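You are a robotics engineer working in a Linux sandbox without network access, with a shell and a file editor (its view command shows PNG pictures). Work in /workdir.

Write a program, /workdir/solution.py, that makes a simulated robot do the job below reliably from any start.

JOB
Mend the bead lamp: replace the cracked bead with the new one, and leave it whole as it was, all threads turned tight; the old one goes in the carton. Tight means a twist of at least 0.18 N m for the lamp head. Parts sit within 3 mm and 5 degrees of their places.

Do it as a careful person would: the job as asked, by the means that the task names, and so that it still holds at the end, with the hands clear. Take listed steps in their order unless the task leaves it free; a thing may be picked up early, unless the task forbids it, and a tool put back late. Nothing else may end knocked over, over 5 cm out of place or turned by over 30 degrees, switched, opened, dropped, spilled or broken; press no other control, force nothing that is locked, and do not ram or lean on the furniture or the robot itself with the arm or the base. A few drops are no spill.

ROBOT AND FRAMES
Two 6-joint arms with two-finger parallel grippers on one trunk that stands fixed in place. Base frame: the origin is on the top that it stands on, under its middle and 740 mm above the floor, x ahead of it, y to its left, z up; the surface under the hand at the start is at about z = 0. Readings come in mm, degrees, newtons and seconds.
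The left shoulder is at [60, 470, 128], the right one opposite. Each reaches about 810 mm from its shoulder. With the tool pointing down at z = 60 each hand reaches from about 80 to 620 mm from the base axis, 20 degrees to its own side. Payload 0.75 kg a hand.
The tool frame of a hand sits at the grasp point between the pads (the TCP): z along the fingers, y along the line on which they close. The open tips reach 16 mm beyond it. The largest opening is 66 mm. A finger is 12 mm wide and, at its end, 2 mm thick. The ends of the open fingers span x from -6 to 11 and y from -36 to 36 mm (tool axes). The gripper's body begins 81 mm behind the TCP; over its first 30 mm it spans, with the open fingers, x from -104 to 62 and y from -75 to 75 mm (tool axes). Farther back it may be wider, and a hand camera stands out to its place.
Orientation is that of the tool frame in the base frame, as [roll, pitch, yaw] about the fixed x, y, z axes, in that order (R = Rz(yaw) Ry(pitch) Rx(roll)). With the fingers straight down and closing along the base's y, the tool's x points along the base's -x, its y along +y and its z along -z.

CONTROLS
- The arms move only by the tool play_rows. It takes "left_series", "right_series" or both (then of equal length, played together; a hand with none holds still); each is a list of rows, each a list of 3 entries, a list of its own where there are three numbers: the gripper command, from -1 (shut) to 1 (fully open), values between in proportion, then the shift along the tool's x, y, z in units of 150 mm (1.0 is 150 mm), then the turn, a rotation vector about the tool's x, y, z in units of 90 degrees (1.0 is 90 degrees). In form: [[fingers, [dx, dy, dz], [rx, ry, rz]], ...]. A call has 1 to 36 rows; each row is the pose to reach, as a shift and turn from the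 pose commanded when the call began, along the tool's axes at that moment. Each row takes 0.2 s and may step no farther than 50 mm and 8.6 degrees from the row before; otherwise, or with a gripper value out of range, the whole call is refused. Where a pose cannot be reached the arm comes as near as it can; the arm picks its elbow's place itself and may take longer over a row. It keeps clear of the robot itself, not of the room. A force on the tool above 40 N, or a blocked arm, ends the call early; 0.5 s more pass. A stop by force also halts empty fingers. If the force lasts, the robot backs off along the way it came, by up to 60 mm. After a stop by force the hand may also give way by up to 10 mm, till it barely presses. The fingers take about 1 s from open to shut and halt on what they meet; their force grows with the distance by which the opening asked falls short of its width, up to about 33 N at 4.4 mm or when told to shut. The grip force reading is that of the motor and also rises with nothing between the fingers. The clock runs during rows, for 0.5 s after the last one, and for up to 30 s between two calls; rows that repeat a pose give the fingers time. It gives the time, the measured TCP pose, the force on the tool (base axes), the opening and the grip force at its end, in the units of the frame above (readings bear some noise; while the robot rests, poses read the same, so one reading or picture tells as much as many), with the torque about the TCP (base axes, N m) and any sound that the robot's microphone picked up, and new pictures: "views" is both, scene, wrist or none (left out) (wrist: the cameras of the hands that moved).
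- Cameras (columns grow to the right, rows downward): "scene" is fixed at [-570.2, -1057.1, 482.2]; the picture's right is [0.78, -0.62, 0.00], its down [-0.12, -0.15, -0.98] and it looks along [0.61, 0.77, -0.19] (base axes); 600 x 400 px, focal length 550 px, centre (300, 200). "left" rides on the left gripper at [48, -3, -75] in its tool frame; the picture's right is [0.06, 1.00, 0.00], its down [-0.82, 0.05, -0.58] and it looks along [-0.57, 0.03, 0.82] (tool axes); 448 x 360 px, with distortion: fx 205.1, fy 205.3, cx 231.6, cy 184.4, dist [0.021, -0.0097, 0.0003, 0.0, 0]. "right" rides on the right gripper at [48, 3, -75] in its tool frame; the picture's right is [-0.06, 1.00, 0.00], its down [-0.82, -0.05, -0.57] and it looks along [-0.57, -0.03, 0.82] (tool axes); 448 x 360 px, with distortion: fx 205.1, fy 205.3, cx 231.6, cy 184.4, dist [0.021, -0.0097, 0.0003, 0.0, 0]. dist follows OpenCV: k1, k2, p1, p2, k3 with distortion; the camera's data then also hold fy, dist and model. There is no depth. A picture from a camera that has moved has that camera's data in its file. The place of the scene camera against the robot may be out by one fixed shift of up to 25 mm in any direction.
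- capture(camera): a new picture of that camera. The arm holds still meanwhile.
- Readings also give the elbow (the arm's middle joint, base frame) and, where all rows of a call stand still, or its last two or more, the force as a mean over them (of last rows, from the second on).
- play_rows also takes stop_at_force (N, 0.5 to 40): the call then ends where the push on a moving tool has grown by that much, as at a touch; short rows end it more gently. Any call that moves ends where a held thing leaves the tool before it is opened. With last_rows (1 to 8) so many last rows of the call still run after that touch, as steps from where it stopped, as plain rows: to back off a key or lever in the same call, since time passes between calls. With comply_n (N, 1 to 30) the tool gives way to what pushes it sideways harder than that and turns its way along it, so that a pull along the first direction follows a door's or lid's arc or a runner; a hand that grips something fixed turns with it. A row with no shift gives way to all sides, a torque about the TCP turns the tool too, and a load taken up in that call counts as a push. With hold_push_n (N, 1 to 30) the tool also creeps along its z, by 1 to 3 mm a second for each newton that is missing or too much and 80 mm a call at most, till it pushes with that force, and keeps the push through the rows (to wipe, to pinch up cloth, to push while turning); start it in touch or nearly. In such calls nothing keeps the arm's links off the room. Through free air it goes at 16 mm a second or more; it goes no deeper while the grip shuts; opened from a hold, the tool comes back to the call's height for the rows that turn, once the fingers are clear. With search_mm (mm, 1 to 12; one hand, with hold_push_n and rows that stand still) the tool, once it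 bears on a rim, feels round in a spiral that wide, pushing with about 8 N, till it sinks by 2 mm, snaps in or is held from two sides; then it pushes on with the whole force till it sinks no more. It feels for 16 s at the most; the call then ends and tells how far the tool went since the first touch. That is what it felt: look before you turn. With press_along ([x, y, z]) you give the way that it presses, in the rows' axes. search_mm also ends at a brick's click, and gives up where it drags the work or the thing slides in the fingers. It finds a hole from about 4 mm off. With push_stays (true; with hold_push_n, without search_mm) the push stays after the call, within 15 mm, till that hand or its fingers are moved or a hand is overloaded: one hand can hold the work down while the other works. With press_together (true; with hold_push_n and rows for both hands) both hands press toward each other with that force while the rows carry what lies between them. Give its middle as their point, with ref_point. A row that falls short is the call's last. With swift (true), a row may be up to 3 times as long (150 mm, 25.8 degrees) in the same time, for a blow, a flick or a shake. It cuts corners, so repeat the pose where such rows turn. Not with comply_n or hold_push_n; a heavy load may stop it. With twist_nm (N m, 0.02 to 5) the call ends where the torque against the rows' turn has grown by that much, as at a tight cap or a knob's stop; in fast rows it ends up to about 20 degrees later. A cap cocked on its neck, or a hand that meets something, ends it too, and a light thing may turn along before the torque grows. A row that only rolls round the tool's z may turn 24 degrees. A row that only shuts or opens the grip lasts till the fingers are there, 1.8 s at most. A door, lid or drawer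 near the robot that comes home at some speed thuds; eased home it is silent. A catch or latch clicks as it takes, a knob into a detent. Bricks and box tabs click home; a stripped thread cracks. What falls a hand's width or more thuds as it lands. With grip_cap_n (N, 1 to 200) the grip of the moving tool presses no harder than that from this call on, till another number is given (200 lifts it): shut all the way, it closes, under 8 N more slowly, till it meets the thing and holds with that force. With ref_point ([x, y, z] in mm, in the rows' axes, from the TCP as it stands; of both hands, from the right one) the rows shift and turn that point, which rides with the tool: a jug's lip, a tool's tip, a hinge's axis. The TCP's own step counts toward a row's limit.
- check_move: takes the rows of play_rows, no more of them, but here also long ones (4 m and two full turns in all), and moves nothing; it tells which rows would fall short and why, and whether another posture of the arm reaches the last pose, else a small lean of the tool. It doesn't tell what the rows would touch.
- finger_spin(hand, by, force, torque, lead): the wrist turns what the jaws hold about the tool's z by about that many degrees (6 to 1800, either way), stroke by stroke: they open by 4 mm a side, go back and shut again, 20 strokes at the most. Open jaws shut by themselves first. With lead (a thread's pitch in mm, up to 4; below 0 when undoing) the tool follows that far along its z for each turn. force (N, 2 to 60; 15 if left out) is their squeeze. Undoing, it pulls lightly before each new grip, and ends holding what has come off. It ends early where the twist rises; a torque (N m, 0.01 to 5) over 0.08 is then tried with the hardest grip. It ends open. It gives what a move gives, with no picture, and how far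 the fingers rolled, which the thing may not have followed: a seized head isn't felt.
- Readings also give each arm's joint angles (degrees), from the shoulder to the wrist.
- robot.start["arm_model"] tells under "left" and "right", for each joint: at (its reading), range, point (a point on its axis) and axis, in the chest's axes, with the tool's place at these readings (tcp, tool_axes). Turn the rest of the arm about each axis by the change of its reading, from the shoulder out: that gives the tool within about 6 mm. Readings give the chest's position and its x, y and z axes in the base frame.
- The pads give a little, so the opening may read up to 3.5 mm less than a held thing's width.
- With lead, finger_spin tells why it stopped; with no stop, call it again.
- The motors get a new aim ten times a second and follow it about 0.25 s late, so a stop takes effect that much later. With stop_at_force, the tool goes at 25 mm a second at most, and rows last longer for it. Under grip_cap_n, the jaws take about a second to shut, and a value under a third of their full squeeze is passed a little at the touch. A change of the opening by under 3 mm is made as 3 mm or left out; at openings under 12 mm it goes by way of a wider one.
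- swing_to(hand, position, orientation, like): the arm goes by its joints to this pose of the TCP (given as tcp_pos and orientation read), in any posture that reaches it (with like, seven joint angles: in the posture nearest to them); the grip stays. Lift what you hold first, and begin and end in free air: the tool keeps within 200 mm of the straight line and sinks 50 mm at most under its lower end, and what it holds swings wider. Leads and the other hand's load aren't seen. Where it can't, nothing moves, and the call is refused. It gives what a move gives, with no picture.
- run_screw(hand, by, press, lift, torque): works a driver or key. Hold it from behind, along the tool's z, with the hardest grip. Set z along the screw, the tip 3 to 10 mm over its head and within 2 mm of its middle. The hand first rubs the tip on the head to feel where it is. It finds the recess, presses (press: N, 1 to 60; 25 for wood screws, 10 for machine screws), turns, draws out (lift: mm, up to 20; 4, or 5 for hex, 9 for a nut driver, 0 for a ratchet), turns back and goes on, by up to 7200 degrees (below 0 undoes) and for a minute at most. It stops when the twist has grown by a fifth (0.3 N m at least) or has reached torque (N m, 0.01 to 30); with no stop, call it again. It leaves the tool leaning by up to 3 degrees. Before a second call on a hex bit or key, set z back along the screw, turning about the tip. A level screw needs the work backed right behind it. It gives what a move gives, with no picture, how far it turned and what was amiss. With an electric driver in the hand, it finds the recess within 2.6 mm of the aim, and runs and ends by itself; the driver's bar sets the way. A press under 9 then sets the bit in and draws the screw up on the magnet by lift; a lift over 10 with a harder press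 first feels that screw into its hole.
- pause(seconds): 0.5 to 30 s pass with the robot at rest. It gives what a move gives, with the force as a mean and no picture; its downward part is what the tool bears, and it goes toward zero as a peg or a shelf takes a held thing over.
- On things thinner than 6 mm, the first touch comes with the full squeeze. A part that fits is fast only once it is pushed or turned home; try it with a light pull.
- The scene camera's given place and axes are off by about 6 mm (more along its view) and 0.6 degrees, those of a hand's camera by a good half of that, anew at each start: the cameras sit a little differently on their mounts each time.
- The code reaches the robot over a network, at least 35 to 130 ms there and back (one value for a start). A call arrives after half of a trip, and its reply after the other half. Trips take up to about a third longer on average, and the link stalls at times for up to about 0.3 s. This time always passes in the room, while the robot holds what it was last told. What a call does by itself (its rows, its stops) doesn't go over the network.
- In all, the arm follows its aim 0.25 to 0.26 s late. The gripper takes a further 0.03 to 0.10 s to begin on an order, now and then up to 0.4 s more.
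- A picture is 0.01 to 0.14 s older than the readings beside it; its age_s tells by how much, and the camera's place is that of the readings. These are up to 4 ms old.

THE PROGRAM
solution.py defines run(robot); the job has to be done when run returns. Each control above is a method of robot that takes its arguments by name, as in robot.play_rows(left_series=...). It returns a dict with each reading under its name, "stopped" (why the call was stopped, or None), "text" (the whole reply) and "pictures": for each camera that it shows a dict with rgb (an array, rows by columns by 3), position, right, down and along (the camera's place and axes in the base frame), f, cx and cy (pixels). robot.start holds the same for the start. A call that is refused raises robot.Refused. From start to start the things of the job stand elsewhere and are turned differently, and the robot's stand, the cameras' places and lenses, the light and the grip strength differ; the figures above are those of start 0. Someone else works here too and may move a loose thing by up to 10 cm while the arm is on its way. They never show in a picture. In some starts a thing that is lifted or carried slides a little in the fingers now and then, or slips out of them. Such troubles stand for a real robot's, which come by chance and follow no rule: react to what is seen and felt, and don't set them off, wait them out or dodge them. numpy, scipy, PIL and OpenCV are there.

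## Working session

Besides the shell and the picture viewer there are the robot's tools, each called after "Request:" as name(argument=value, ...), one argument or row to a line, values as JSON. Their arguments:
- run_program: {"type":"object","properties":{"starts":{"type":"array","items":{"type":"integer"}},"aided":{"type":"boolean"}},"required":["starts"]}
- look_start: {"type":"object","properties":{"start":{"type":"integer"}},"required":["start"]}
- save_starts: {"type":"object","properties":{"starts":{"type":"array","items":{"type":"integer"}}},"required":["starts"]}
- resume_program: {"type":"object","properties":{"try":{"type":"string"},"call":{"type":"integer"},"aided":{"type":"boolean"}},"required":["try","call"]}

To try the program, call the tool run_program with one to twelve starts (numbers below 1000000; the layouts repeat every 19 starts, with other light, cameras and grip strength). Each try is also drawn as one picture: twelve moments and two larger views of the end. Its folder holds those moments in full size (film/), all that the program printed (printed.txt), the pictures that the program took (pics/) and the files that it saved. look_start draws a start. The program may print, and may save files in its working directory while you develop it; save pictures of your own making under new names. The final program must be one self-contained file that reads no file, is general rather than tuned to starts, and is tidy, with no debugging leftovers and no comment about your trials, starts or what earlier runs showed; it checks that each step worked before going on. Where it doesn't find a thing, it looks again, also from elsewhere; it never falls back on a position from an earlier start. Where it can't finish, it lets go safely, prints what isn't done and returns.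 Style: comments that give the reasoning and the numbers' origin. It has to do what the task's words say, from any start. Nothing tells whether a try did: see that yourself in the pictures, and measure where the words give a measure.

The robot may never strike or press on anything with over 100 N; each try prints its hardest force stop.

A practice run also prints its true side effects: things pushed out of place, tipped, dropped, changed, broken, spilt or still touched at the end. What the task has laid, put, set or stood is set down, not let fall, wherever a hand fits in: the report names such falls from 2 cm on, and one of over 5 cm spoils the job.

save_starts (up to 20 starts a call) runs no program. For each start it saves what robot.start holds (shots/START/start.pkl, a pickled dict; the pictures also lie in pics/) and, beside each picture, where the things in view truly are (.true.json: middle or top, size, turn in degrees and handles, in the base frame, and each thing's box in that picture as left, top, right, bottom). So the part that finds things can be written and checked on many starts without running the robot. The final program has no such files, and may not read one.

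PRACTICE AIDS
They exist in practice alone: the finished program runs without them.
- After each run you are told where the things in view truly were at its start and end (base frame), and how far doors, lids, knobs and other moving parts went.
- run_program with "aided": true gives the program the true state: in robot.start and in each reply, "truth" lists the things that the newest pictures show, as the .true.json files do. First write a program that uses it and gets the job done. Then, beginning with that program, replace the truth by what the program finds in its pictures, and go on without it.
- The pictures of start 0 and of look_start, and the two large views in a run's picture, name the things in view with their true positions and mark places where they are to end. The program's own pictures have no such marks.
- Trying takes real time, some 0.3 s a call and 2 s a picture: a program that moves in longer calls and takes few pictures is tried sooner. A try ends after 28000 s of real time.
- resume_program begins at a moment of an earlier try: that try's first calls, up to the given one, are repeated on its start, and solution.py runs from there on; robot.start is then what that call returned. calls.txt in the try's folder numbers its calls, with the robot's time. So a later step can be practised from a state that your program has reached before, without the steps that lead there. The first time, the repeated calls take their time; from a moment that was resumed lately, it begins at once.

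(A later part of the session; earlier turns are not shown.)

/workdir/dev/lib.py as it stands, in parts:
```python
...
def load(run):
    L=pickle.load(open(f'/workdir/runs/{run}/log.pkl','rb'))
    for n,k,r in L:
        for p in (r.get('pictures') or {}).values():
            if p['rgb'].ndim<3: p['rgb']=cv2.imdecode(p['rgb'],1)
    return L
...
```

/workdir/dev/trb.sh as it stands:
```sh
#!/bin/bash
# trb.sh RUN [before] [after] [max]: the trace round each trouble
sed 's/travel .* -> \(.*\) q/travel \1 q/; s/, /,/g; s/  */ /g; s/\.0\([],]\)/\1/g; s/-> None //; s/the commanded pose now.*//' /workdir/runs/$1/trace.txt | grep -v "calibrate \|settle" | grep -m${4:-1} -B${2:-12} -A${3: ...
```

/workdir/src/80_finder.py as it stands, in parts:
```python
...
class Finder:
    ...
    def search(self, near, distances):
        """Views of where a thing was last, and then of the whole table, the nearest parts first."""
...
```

View /workdir/viz/a.png

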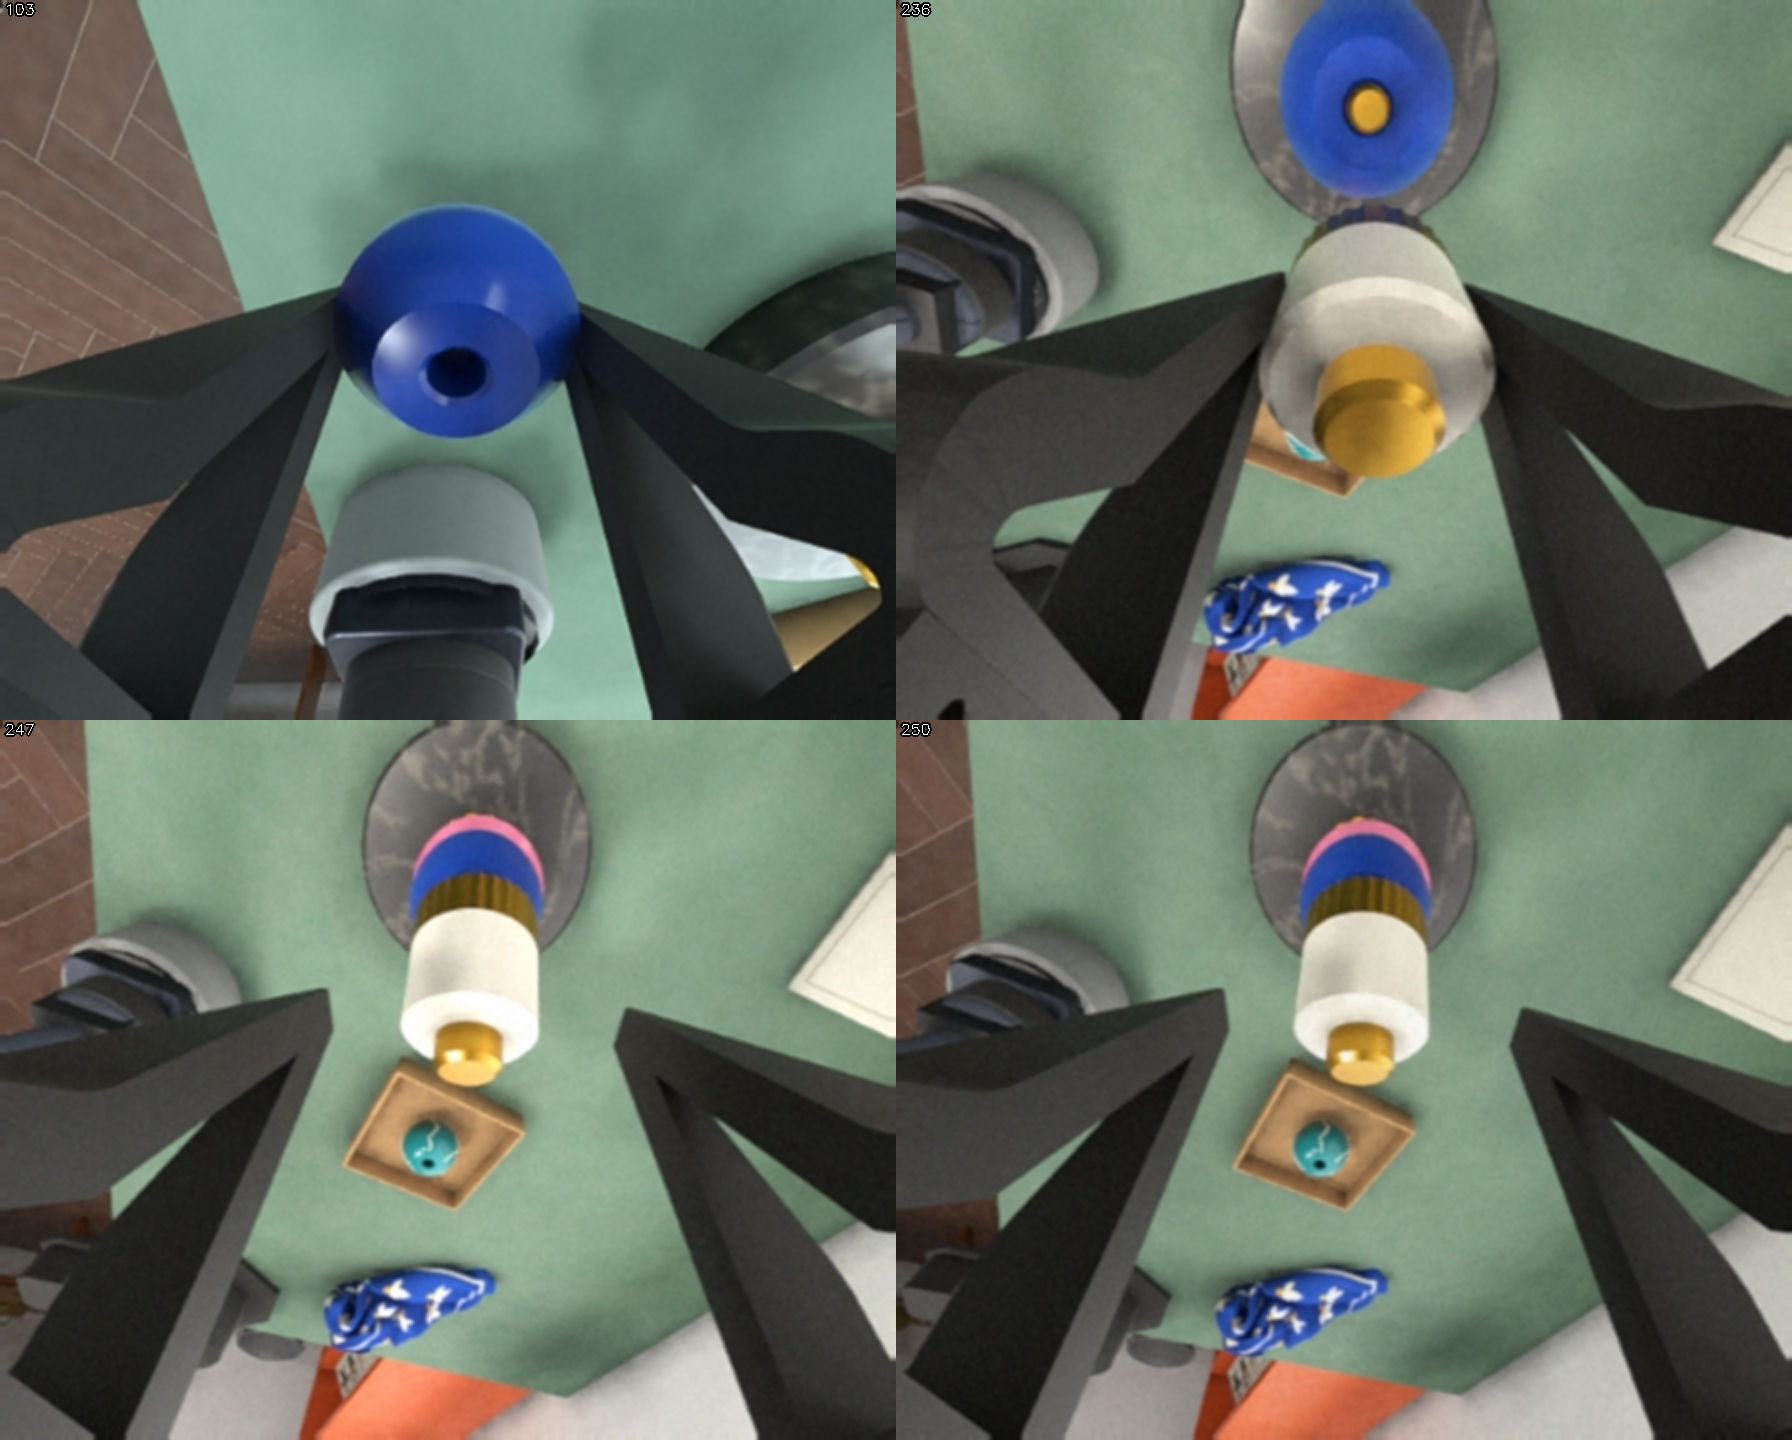

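```bash
cd /workdir && cat > /tmp/a.py <<'E'
import re,glob,numpy as np
np.set_printoptions(precision=1,suppress=True,linewidth=200)
for f in sorted(glob.glob('runs/01[34]_*/trace.txt')):
    T=open(f).read().split('\n'); held=None
    for i,l in enumerate(T):
        m=re.search(r'measure_hold',l)
        if '>> fetch' in l: held=l.split('fetch ')[1]
        m=re.search(r'settle (\[.*?\]) 0.8 -> None at (\[.*?\])',l)
        if m:
            g,a=np.array(eval(m[1])),np.array(eval(m[2])); out=''
            for l2 in T[i+1:i+5]:
                m2=re.search(r'(press|feel_for_hole).* at (\[.*?\])',l2)
                if m2: out+=' %s %s'%(m2[1],np.array(eval(m2[2]))-g+[0,0,7])
                elif 'STOP' not in l2: break
            print(f[5:16],l.split()[0],held,'settle',a-g,out)
E
python3 /tmp/a.py
```

```text
013_start25 [195 new bead settle [-0.4  0.1  0.5]  press [  0.    0.5 -10.8]
013_start25 [219 disc settle [-0.1  0.1 -1.2]  press [  0.9   0.7 -12.3]
013_start25 [244 spindle settle [ 0.6 -0.5 -0.8]  press [ 0.9 -0.8 -1.8]
013_start25 [252 spindle settle [-0.   0.6 -0.2]  press [-0.1  1.2 -0.2] feel_for_hole [  1.   -1.5 -46.8]
013_start25 [278 lamp head settle [0.7 0.2 0.5]  press [ 2.4  0.7 -1.3]
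013_start25 [286 lamp head settle [-0.2  0.   0.7]  press [ 0.6  0.8 -1.6] feel_for_hole [-1.2  0.2 -9.6]
013_start25 [350 shade settle [0.5 0.2 2.2]  press [0.1 0.7 0.3] feel_for_hole [ 3.2 -2.  -6.8]
013_start32 [170 new bead settle [ 0.1 -0.6 -1. ]  press [ 1.2 -3.5 -0.3]
013_start32 [178 new bead settle [-0.4  0.7 -0.5]  press [ -0.9   0.  -15.3]
013_start32 [206 disc settle [-0.7 -0.3 -0.7]  press [ -1.1  -0.9 -12.8]
013_start32 [237 spindle settle [ 0.   0.5 -0.3]  press [ 0.9 -0.2 -1.4]
013_start32 [247 spindle settle [-0.1  0.5  0.2]  press [-0.9  2.3  0.5] feel_for_hole [ -0.1  -2.1 -44.5]
013_start32 [276 lamp head settle [-0.5 -0.1 -0. ]  press [ 0.5 -0.  -9.1]
013_start32 [337 shade settle [ 0.2  0.2 -0.2]  press [ 0.4 -0.6 -7.2]
014_start20 [160 new bead settle [-0.2  0.1 -0.4]  press [ -0.1   0.2 -11.9]
014_start20 [190 disc settle [ 0.3  0.6 -0.4]  press [  1.    0.1 -11.1]
014_start20 [218 spindle settle [ 0.4  0.  -0.9]  press [  1.   -0.8 -13. ]
014_start20 [242 lamp head settle [-0.3 -0.2 -0.2]  press [-0.2 -0.4 -8.8]
014_start20 [301 shade settle [-0.1  0.2 -0.4]  press [-0.2  0.3 -7.3]
014_start22 [171 new bead settle [-0.1 -0.5 -0.7]  press [ -0.1  -1.1 -11.8]
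014_start22 [200 disc settle [-0.1 -0.4  0. ]  press [ -0.1   0.2 -13.3]
014_start22 [230 spindle settle [0.2 0.7 1.7]  press [-0.3 -0.5 -1. ] feel_for_hole [  0.4  -0.8 -46.2] press [  0.4  -0.8 -46.1]
014_start22 [256 lamp head settle [ 0.7 -0.2 -1.3]  press [ 1.9 -3.5 -1.1] feel_for_hole [ 0.4 -0.4 -9.2]
014_start22 [335 shade settle [-0.4 -0.1  3. ]  press [-0.5  0.1 -7. ]
014_start23 [167 new bead settle [ 0.1 -0.4 -0.8]  press [  0.2   0.3 -11.6]
014_start23 [199 disc settle [-0.5  0.  -0.8]  press [ -0.5   0.3 -13. ]
014_start23 [225 spindle settle [-0.6  0.5 -0.4]  press [ 0.  -0.1 -1.6] feel_for_hole [  0.4   0.  -46.5] press [  0.5  -0.4 -46.4]
014_start23 [248 lamp head settle [-0.5  0.1  0.4]  press [ 0.1 -0.5 -2.7] feel_for_hole [ 0.3 -0.5 -9.6]
014_start23 [309 shade settle [ 1.3 -0.1  0.9]  press [ 0.5 -0.9 -7.6]
014_start27 [189 new bead settle [-0.4 -0.1 -0.6]  press [ -1.1   0.3 -15.1]
014_start27 [216 disc settle [-0.5 -0.1  0. ]  press [ -0.7  -0.  -13.7]
014_start27 [241 spindle settle [-0.6 -0.4 -0.2]  press [-1.1  0.2  0.6] feel_for_hole [ -0.5  -1.6 -45.8] press [ -0.4  -2.1 -45.9]
014_start27 [266 lamp head settle [-0.4 -0.7  1.9]  press [-0.2 -1.3 -2.7] feel_for_hole [-0.3 -0.4 -9.8]
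014_start27 [327 shade settle [-0.5 -0.3  0.6]  press [-0.8  0.1  1.2] feel_for_hole [-0.4  0.5 -6.9]
014_start31 [162 new bead settle [ 0.8  1.4 -0.9]  press [ 0.3  0.9 -2.8] feel_for_hole [  0.2   0.4 -51.6]
014_start31 [187 disc settle [-0.3  0.2  0.8]  press [  0.9   1.  -12.6]
014_start31 [214 spindle settle [-0.1 -0.1  0.7]  press [  0.5   0.2 -12.6]
014_start31 [239 lamp head settle [ 0.3 -0.3  1.3]  press [ 3.1 -3.2 -1.5] feel_for_hole [ 3.9 -8.3 -8.6]
014_start33 [171 new bead settle [-0.1 -0.5  1. ]  press [ -0.9  -0.4 -14.3]
014_start33 [195 disc settle [-0.6 -0.4 -1.5]  press [ -0.1  -0.9 -11. ]
014_start33 [222 spindle settle [-0.2  0.4 -0. ]  press [ 0.9 -1.1  6.9] feel_for_hole [  0.3  -1.3 -46.5] press [  0.3  -1.5 -46.6]
014_start33 [247 lamp head settle [0.8 0.9 2.1]  press [ 0.9 -0.4  8.5] feel_for_hole [-0.1  0.6 -9.2]
014_start33 [304 shade settle [-0.3 -0.1 -0. ]  press [-0.6  0.3 -6.6]
014_start34 [171 new bead settle [-0.3 -0.6  1.2]  press [ -0.3  -0.1 -12.8]
014_start34 [200 disc settle [ 0.8  0.1 -0.3]  press [  0.7  -0.4 -15. ]
014_start34 [228 spindle settle [-0.3 -0.5 -0.7]  press [  0.7  -1.3 -15.2]
014_start34 [259 lamp head settle [-0.6 -0.8  0.4]  press [ 0.6 -3.8 -1.1] feel_for_hole [ 1.8 -2.1 -8. ]
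014_start34 [322 shade settle [-0.1 -0.4  0.1]  press [ 0.1  0.2 -7.1]
014_start45 [181 new bead settle [ 0.3 -0.5  1.4]  press [ 1.3 -3.   8.3] feel_for_hole [ -0.   -0.  -53.8]
014_start45 [208 disc settle [ 0.2 -0.4  0. ]  press [  0.6   0.8 -12.9]
014_start45 [252 spindle settle [-0.4  0.  -1.5]  press [ 0.1 -2.8 -1.2] feel_for_hole [ -0.1  -1.8 -45.7] press [ -0.1  -1.4 -45.7]
014_start45 [281 lamp head settle [ 1.2 -0.8 -0.9]  press [ 1.6 -4.7 -1.6] feel_for_hole [ 0.3 -1.9 -8.8]
014_start45 [341 shade settle [0.2 0.7 0.1]  press [-0.1  0.5 -6.2]
014_start47 [167 new bead settle [-0.2  0.8 -1. ]  press [  1.1   0.9 -11.8]
014_start47 [193 disc settle [0.4 0.6 0.4]  press [  0.9   0.3 -13.3]
014_start47 [219 spindle settle [-0.6 -0.4 -0.4]  press [-1.3  0.   0.2] feel_for_hole [  0.3  -1.1 -44.7] press [  0.5  -0.8 -46.6]
014_start47 [244 lamp head settle [ 0.2 -0.6 -0.1]  press [-0.  -0.8 -9.1]
014_start47 [304 shade settle [ 0.3  0.5 -0.9]  press [0.5 1.  1.1] feel_for_hole [ 1.1 -0.5 -7.4]
014_start49 [190 new bead settle [-0.5  0.3  0.2]  press [ -0.6   0.4 -14. ]
014_start49 [214 disc settle [-0.3  0.2  2.2]  press [ 0.1  0.1 -4. ]
014_start49 [241 spindle settle [ 0.7 -0.   0.5]  press [ 1.9 -2.7 -2.4] feel_for_hole [  1.4  -2.  -46.9] press [  1.5  -2.  -46.9]
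014_start49 [269 lamp head settle [0.6 0.2 0. ]  press [ 1.8 -2.4 -1.1] feel_for_hole [ 0.4  0.9 -9.1]
014_start49 [328 shade settle [0.5 0.2 0. ]  press [ 0.1 -0.3 -7.3]
```

```bash
cd /workdir && for s in 22 45 49; do echo "=== $s"; cat runs/014_start$s/printed.txt | head; dev/trb.sh 014_start$s 8 16 3; done | cut -c1-170
```

```text
=== 22
Trouble: the shade slipped out of the fingers
The lamp is mended.
real 984 s, cpu 13 s, clock 578, calls 345, pictures 91
[308 522] slide [160.3,721.7,69.5] 14.0 -> True at [159.6,722.66,70] F [-0.5,0.4,2.1]
[309 522] track . shade -> True [159.37,719.82,37.16] [-0.01,-0,1] [156,719,36] t0
[310 524] shut_on shade [159.4,719.8,37.2] -> True w 21.3
[311 525] STOP: stopped in row 4 (left hand): the held thing left the tool; the commanded pose is now the measured one
[312 526] !! slide the shade slipped out of the fingers
[312 526] !! pick_up the shade slipped out of the fingers
[312 526] !! fetch the shade slipped out of the fingers
[312 526] !! crown the shade slipped out of the fingers
[312 526] >> recover
[313 528] >> find shade
[314 530] travel [156.3,697.9,197.7] q [-67,-21,118,0,84,1] at [156,695.81,196.37]
[315 530] spot . shade [159,718.6,36] -> S(0.97 n190 [154.4,716.9,35.7] ax[-0.007,0.005,1]) [151,717,36] t0
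[315 530] == step ['new bead','disc','spindle','lamp head'] held None
[315 530] >> crown
[318 538] travel [211.4,208.1,245.5] q [60,-10,99,0,92,-0] at [211.71,209.29,241.68]
[319 538] spot_lamp . -> S(0.89 n305 [211.5,208,0.2] ax[0.002,-0,1]) [214,212,85] t0
[319 538] >> fetch shade
[319 538] >> find shade
[322 546] travel [152,696.3,197.4] q [-68,-21,118,0,84,1] at [153.18,696.59,193.33]
[323 546] spot . shade [154.4,716.9,35.7] -> S(0.96 n189 [154.4,717.1,35.6] ax[-0.007,0.007,1]) [151,717,36] t0
[323 546] >> pick_up shade False
[324 548] travel [155.1,719,101.5] q [-69,-12,128,-0,64,0] at [156.24,718.79,102.16]
[325 548] track . shade -> True [154.32,717.49,36.76] [-0,0,1] [151,717,36] t0
[326 550] slide [155,719.4,69.8] 14.0 -> True at [155.57,719.37,71.27] F [-0.3,0.4,2]
[327 550] track . shade -> True [154.02,717.32,37.17] [-0,0,1] [151,717,36] t0
=== 45
Trouble: the spindle slipped out of the fingers
Trouble: the disc slipped out of the fingers
The lamp is mended.
real 1028 s, cpu 14 s, clock 616, calls 351, pictures 94
[104 185] == step ['cracked bead','disc'] held spindle
[104 185] >> park
[104 185] >> set_down [300,200,0] .
[105 188] STOP: stopped in row 6 (left hand): the held thing left the tool; the commanded pose is now the measured one
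[105 188] SOUND ['heard: thud']
[106 189] !! travel the spindle slipped out of the fingers
[106 189] !! set_down the spindle slipped out of the fingers
[106 189] !! park the spindle slipped out of the fingers
[106 189] >> recover
[107 191] >> find spindle
[108 193] travel [268,191.6,100.4] q [53,3,111,0,66,-1] at [269.15,190.91,99.26]
[109 193] spot . spindle [263.5,191.4,17] -> S(0.89 n61 [279.2,163.8,24.2] ax[-0.834,0.549,0.058]) [276,166,24] t90
[109 193] == step ['cracked bead','disc'] held None
[109 193] >> take_off disc
[109 193] >> straddle disc .
[112 199] travel [124.5,192.8,200.5] q [77,-14,110,0,84,-1] at [124.07,193.27,199.23]
[113 199] spot_lamp . -> S(0.75 n240 [124.8,195.3,-1.7] ax[-0.006,-0.007,1]) [121,197,85] t0
[114 203] slide [124.2,192.1,124.3] 14.0 -> True at [122.05,190.62,122.9] F [0.1,0,2.5]
[115 203] seated . disc -> S(0.92 n136 [123.8,195.2,115.1] ax[-0,0.003,1]) [122,197,115] t0
[117 205] shut_on disc [123.8,195.2,115.1] -> True w 52.3
[117 205] >> lift_off
[118 208] STOP: stopped in row 2 (left hand): the held thing left the tool; the commanded pose is now the measured one
[119 208] !! slide the disc slipped out of the fingers
[119 208] !! lift_off the disc slipped out of the fingers
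[119 208] !! take_off the disc slipped out of the fingers
[119 208] >> recover
[121 213] slide [123.6,196.8,200.5] 14.0 -> True at [123.51,197.97,200.31] F [0.7,-0.2,-2.9]
[122 214] travel [123.8,195.2,200.5] q [77,-14,111,-0,84,0] at [123.72,195.06,199.19]
[123 214] spot_lamp . -> S(0.86 n236 [126.5,195.6,-1.4] ax[-0.011,0.002,1]) [122,198,85] t0
[123 214] seated . disc 0.0 -> S(1.00 n81 [125.2,196.1,114.6] ax[0,-0.002,1]) [123,198,115] t0
[123 214] == step ['cracked bead','disc'] held None
[123 214] >> take_off disc
[123 214] >> straddle disc .
[124 215] travel [125.1,194.1,200.5] q [77,-14,110,0,83,0] at [124.29,192.98,199.7]
[125 215] spot_lamp . -> S(0.82 n240 [125.1,197.1,-1.5] ax[-0.003,-0.01,1]) [122,198,85] t0
[126 218] slide [125.1,193.5,124.5] 14.0 -> True at [127.08,192.25,123.99] F [0.4,0,2.6]
[127 218] seated . disc -> S(0.94 n135 [124.9,196.4,114.9] ax[-0.002,0.011,1]) [123,198,115] t0
[129 221] shut_on disc [124.9,196.4,114.9] -> True w 52.5
[129 221] >> lift_off
[130 225] slide [125.6,193.3,207] 14.0 -> True at [125.5,193.66,206.52] F [0.2,0.3,-2.9]
[131 225] measure_hold -> . [2.95,0.25,13.14] ax [0.01,0.01,-1] at [125.12,196.57,193.38] [123,199,194] t0
[131 225] == step ['cracked bead'] held disc
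=== 49
Trouble: the new bead slipped out of the fingers
The lamp is mended.
real 1042 s, cpu 13 s, clock 573, calls 338, pictures 92
[164 282] track . new bead -> True [229.22,452.2,30.53] [0.01,0,1] [223,447,31] t0
[165 284] slide [231.2,452,41.5] 14.0 -> True at [231.14,452.18,41.01] F [1.6,0.4,2.7]
[166 284] track . new bead -> True [229.47,452.74,31.74] [0.01,-0,1] [223,447,31] t0
[167 286] shut_on new bead [229.5,452.7,31.7] -> True w 52.6
[168 288] STOP: stopped in row 4 (left hand): the held thing left the tool; the commanded pose is now the measured one
[169 289] !! slide the new bead slipped out of the fingers
[169 289] !! pick_up the new bead slipped out of the fingers
[169 289] !! fetch the new bead slipped out of the fingers
[169 289] >> recover
[170 290] >> find new bead
[171 291] travel [233.1,449.9,104.9] q [7,-31,143,-0,68,1] at [232.54,449.36,103.35]
[172 291] spot . new bead [229.5,452.3,23] [117,323,23] t0
[173 294] travel [185.4,451.2,273.6] q [8,-44,117,0,106,2] at [183.55,452.23,273.81]
[174 294] spot . new bead [229.5,452.3,23] -> S(0.90 n48 [123.1,323.4,21.3] ax[0.008,-0.016,1]) [117,323,23] t0
[175 297] travel [122.8,319.1,103.2] q [67,-33,145,-0,69,-0] at [123.94,321.47,101.67]
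[176 297] spot . new bead [229.5,452.3,23] -> S(0.96 n77 [124.2,325.9,22] ax[-0.003,0.008,1]) [117,323,23] t0
[176 297] == step [] held None
[176 297] >> fetch new bead
[176 297] >> find new bead
[177 298] travel [124,321.6,103.9] q [67,-35,145,-0,69,0] at [123.98,322.11,104.98]
[178 298] spot . new bead [124.2,325.9,22] -> S(0.95 n76 [124,325.7,21.7] ax[-0.002,0.009,1]) [117,323,23] t0
[178 298] >> pick_up new bead False
[179 300] travel [124.9,323.9,75.4] q [66,-31,149,0,62,-0] at [124.84,324.9,74.49]
[180 300] track . new bead -> True [124.39,325.87,22.07] [-0,0.01,1] [117,323,23] t0
[181 302] slide [125.2,324,33.1] 14.0 -> True at [124.98,323.97,32.63] F [1.1,0.5,3.3]
```

```bash
cd /workdir && cat > /tmp/a.py <<'E'
import json,glob,numpy as np
for s in range(19):
    T={}
    for f in glob.glob(f'shots/{s}/pics/*.true.json')+glob.glob(f'shots/{s}/*.true.json'):
        d=json.load(open(f)); d=d['things'] if isinstance(d,dict) else d
        for t in d: T[t['name']]=t
    o=''
    for n in ('lamp foot','bead','carton','scrap tray','leaflet','small board'):
        if n in T:
            c=np.array(T[n].get('centre') or T[n].get('top')); o+=' %s (%d,%d) pole %d sh %d |'%(n[:6],c[0],c[1],np.hypot(*c[:2]),np.hypot(c[0]-60,c[1]-470))
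    print(s,o)
E
python3 /tmp/a.py
```

```text
0  lamp f (182,175) pole 252 sh 319 | bead (217,417) pole 470 sh 165 | scrap  (256,-40) pole 259 sh 546 | leafle (472,408) pole 623 sh 416 | small  (238,436) pole 496 sh 181 |
1  lamp f (96,235) pole 253 sh 237 | bead (290,482) pole 562 sh 230 | leafle (495,423) pole 651 sh 437 | small  (266,433) pole 508 sh 209 |
2  lamp f (185,27) pole 186 sh 460 | bead (277,238) pole 365 sh 317 | carton (191,-163) pole 251 sh 646 | scrap  (191,-163) pole 251 sh 646 | leafle (405,306) pole 507 sh 381 | small  (208,321) pole 382 sh 210 |
3  lamp f (214,212) pole 301 sh 300 | bead (241,455) pole 514 sh 181 | scrap  (231,-41) pole 234 sh 538 | leafle (467,445) pole 645 sh 407 | small  (241,418) pole 482 sh 188 |
4  lamp f (104,234) pole 256 sh 240 | bead (221,455) pole 505 sh 161 | scrap  (264,-14) pole 264 sh 525 | leafle (506,405) pole 648 sh 450 | small  (270,451) pole 525 sh 210 |
5  lamp f (135,229) pole 265 sh 252 | bead (287,478) pole 557 sh 227 | scrap  (235,2) pole 235 sh 499 | leafle (483,431) pole 647 sh 424 | small  (255,450) pole 517 sh 196 |
6  lamp f (218,124) pole 250 sh 380 | bead (222,487) pole 535 sh 162 | scrap  (249,-131) pole 281 sh 630 | leafle (467,344) pole 580 sh 426 | small  (250,310) pole 398 sh 248 |
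7  lamp f (122,198) pole 232 sh 278 | bead (231,453) pole 508 sh 171 | scrap  (254,-21) pole 254 sh 527 | leafle (463,436) pole 635 sh 404 | small  (250,475) pole 536 sh 190 |
8  lamp f (163,69) pole 177 sh 414 | bead (246,508) pole 564 sh 189 | leafle (421,351) pole 548 sh 380 | small  (250,375) pole 450 sh 212 |
9  lamp f (202,253) pole 323 sh 259 | bead (220,417) pole 471 sh 168 | scrap  (262,-53) pole 267 sh 560 | leafle (477,419) pole 634 sh 420 | small  (240,474) pole 531 sh 180 |
10  lamp f (111,202) pole 230 sh 272 | bead (300,407) pole 505 sh 248 | scrap  (263,-90) pole 277 sh 595 | leafle (470,349) pole 585 sh 427 | small  (255,383) pole 460 sh 213 |
11  lamp f (199,174) pole 264 sh 327 | bead (223,447) pole 499 sh 164 | scrap  (257,-39) pole 259 sh 545 | leafle (499,405) pole 642 sh 443 | small  (270,417) pole 496 sh 216 |
12  lamp f (179,181) pole 254 sh 312 | bead (302,445) pole 537 sh 243 | scrap  (244,-52) pole 249 sh 553 | leafle (494,429) pole 654 sh 435 | small  (260,425) pole 498 sh 205 |
13  lamp f (192,175) pole 259 sh 323 | bead (200,457) pole 498 sh 140 | scrap  (259,-27) pole 260 sh 535 | leafle (499,422) pole 653 sh 441 | small  (239,434) pole 495 sh 182 |
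14  lamp f (195,249) pole 316 sh 258 | bead (270,463) pole 535 sh 210 | scrap  (262,-4) pole 262 sh 515 | leafle (508,421) pole 659 sh 450 | small  (275,494) pole 565 sh 216 |
15  lamp f (232,147) pole 274 sh 365 | bead (254,477) pole 540 sh 194 | scrap  (252,-27) pole 253 sh 532 | leafle (474,419) pole 632 sh 417 | small  (238,519) pole 570 sh 184 |
16  lamp f (174,169) pole 242 sh 321 | bead (218,354) pole 415 sh 196 | scrap  (230,-106) pole 253 sh 600 | leafle (462,353) pole 581 sh 418 | small  (248,378) pole 452 sh 209 |
17  lamp f (124,165) pole 206 sh 311 | bead (226,504) pole 552 sh 169 | leafle (507,414) pole 654 sh 450 | small  (258,507) pole 568 sh 201 |
18  lamp f (97,192) pole 215 sh 280 | bead (235,373) pole 440 sh 200 | scrap  (186,-48) pole 192 sh 533 | leafle (442,383) pole 584 sh 391 | small  (226,397) pole 456 sh 181 |
```

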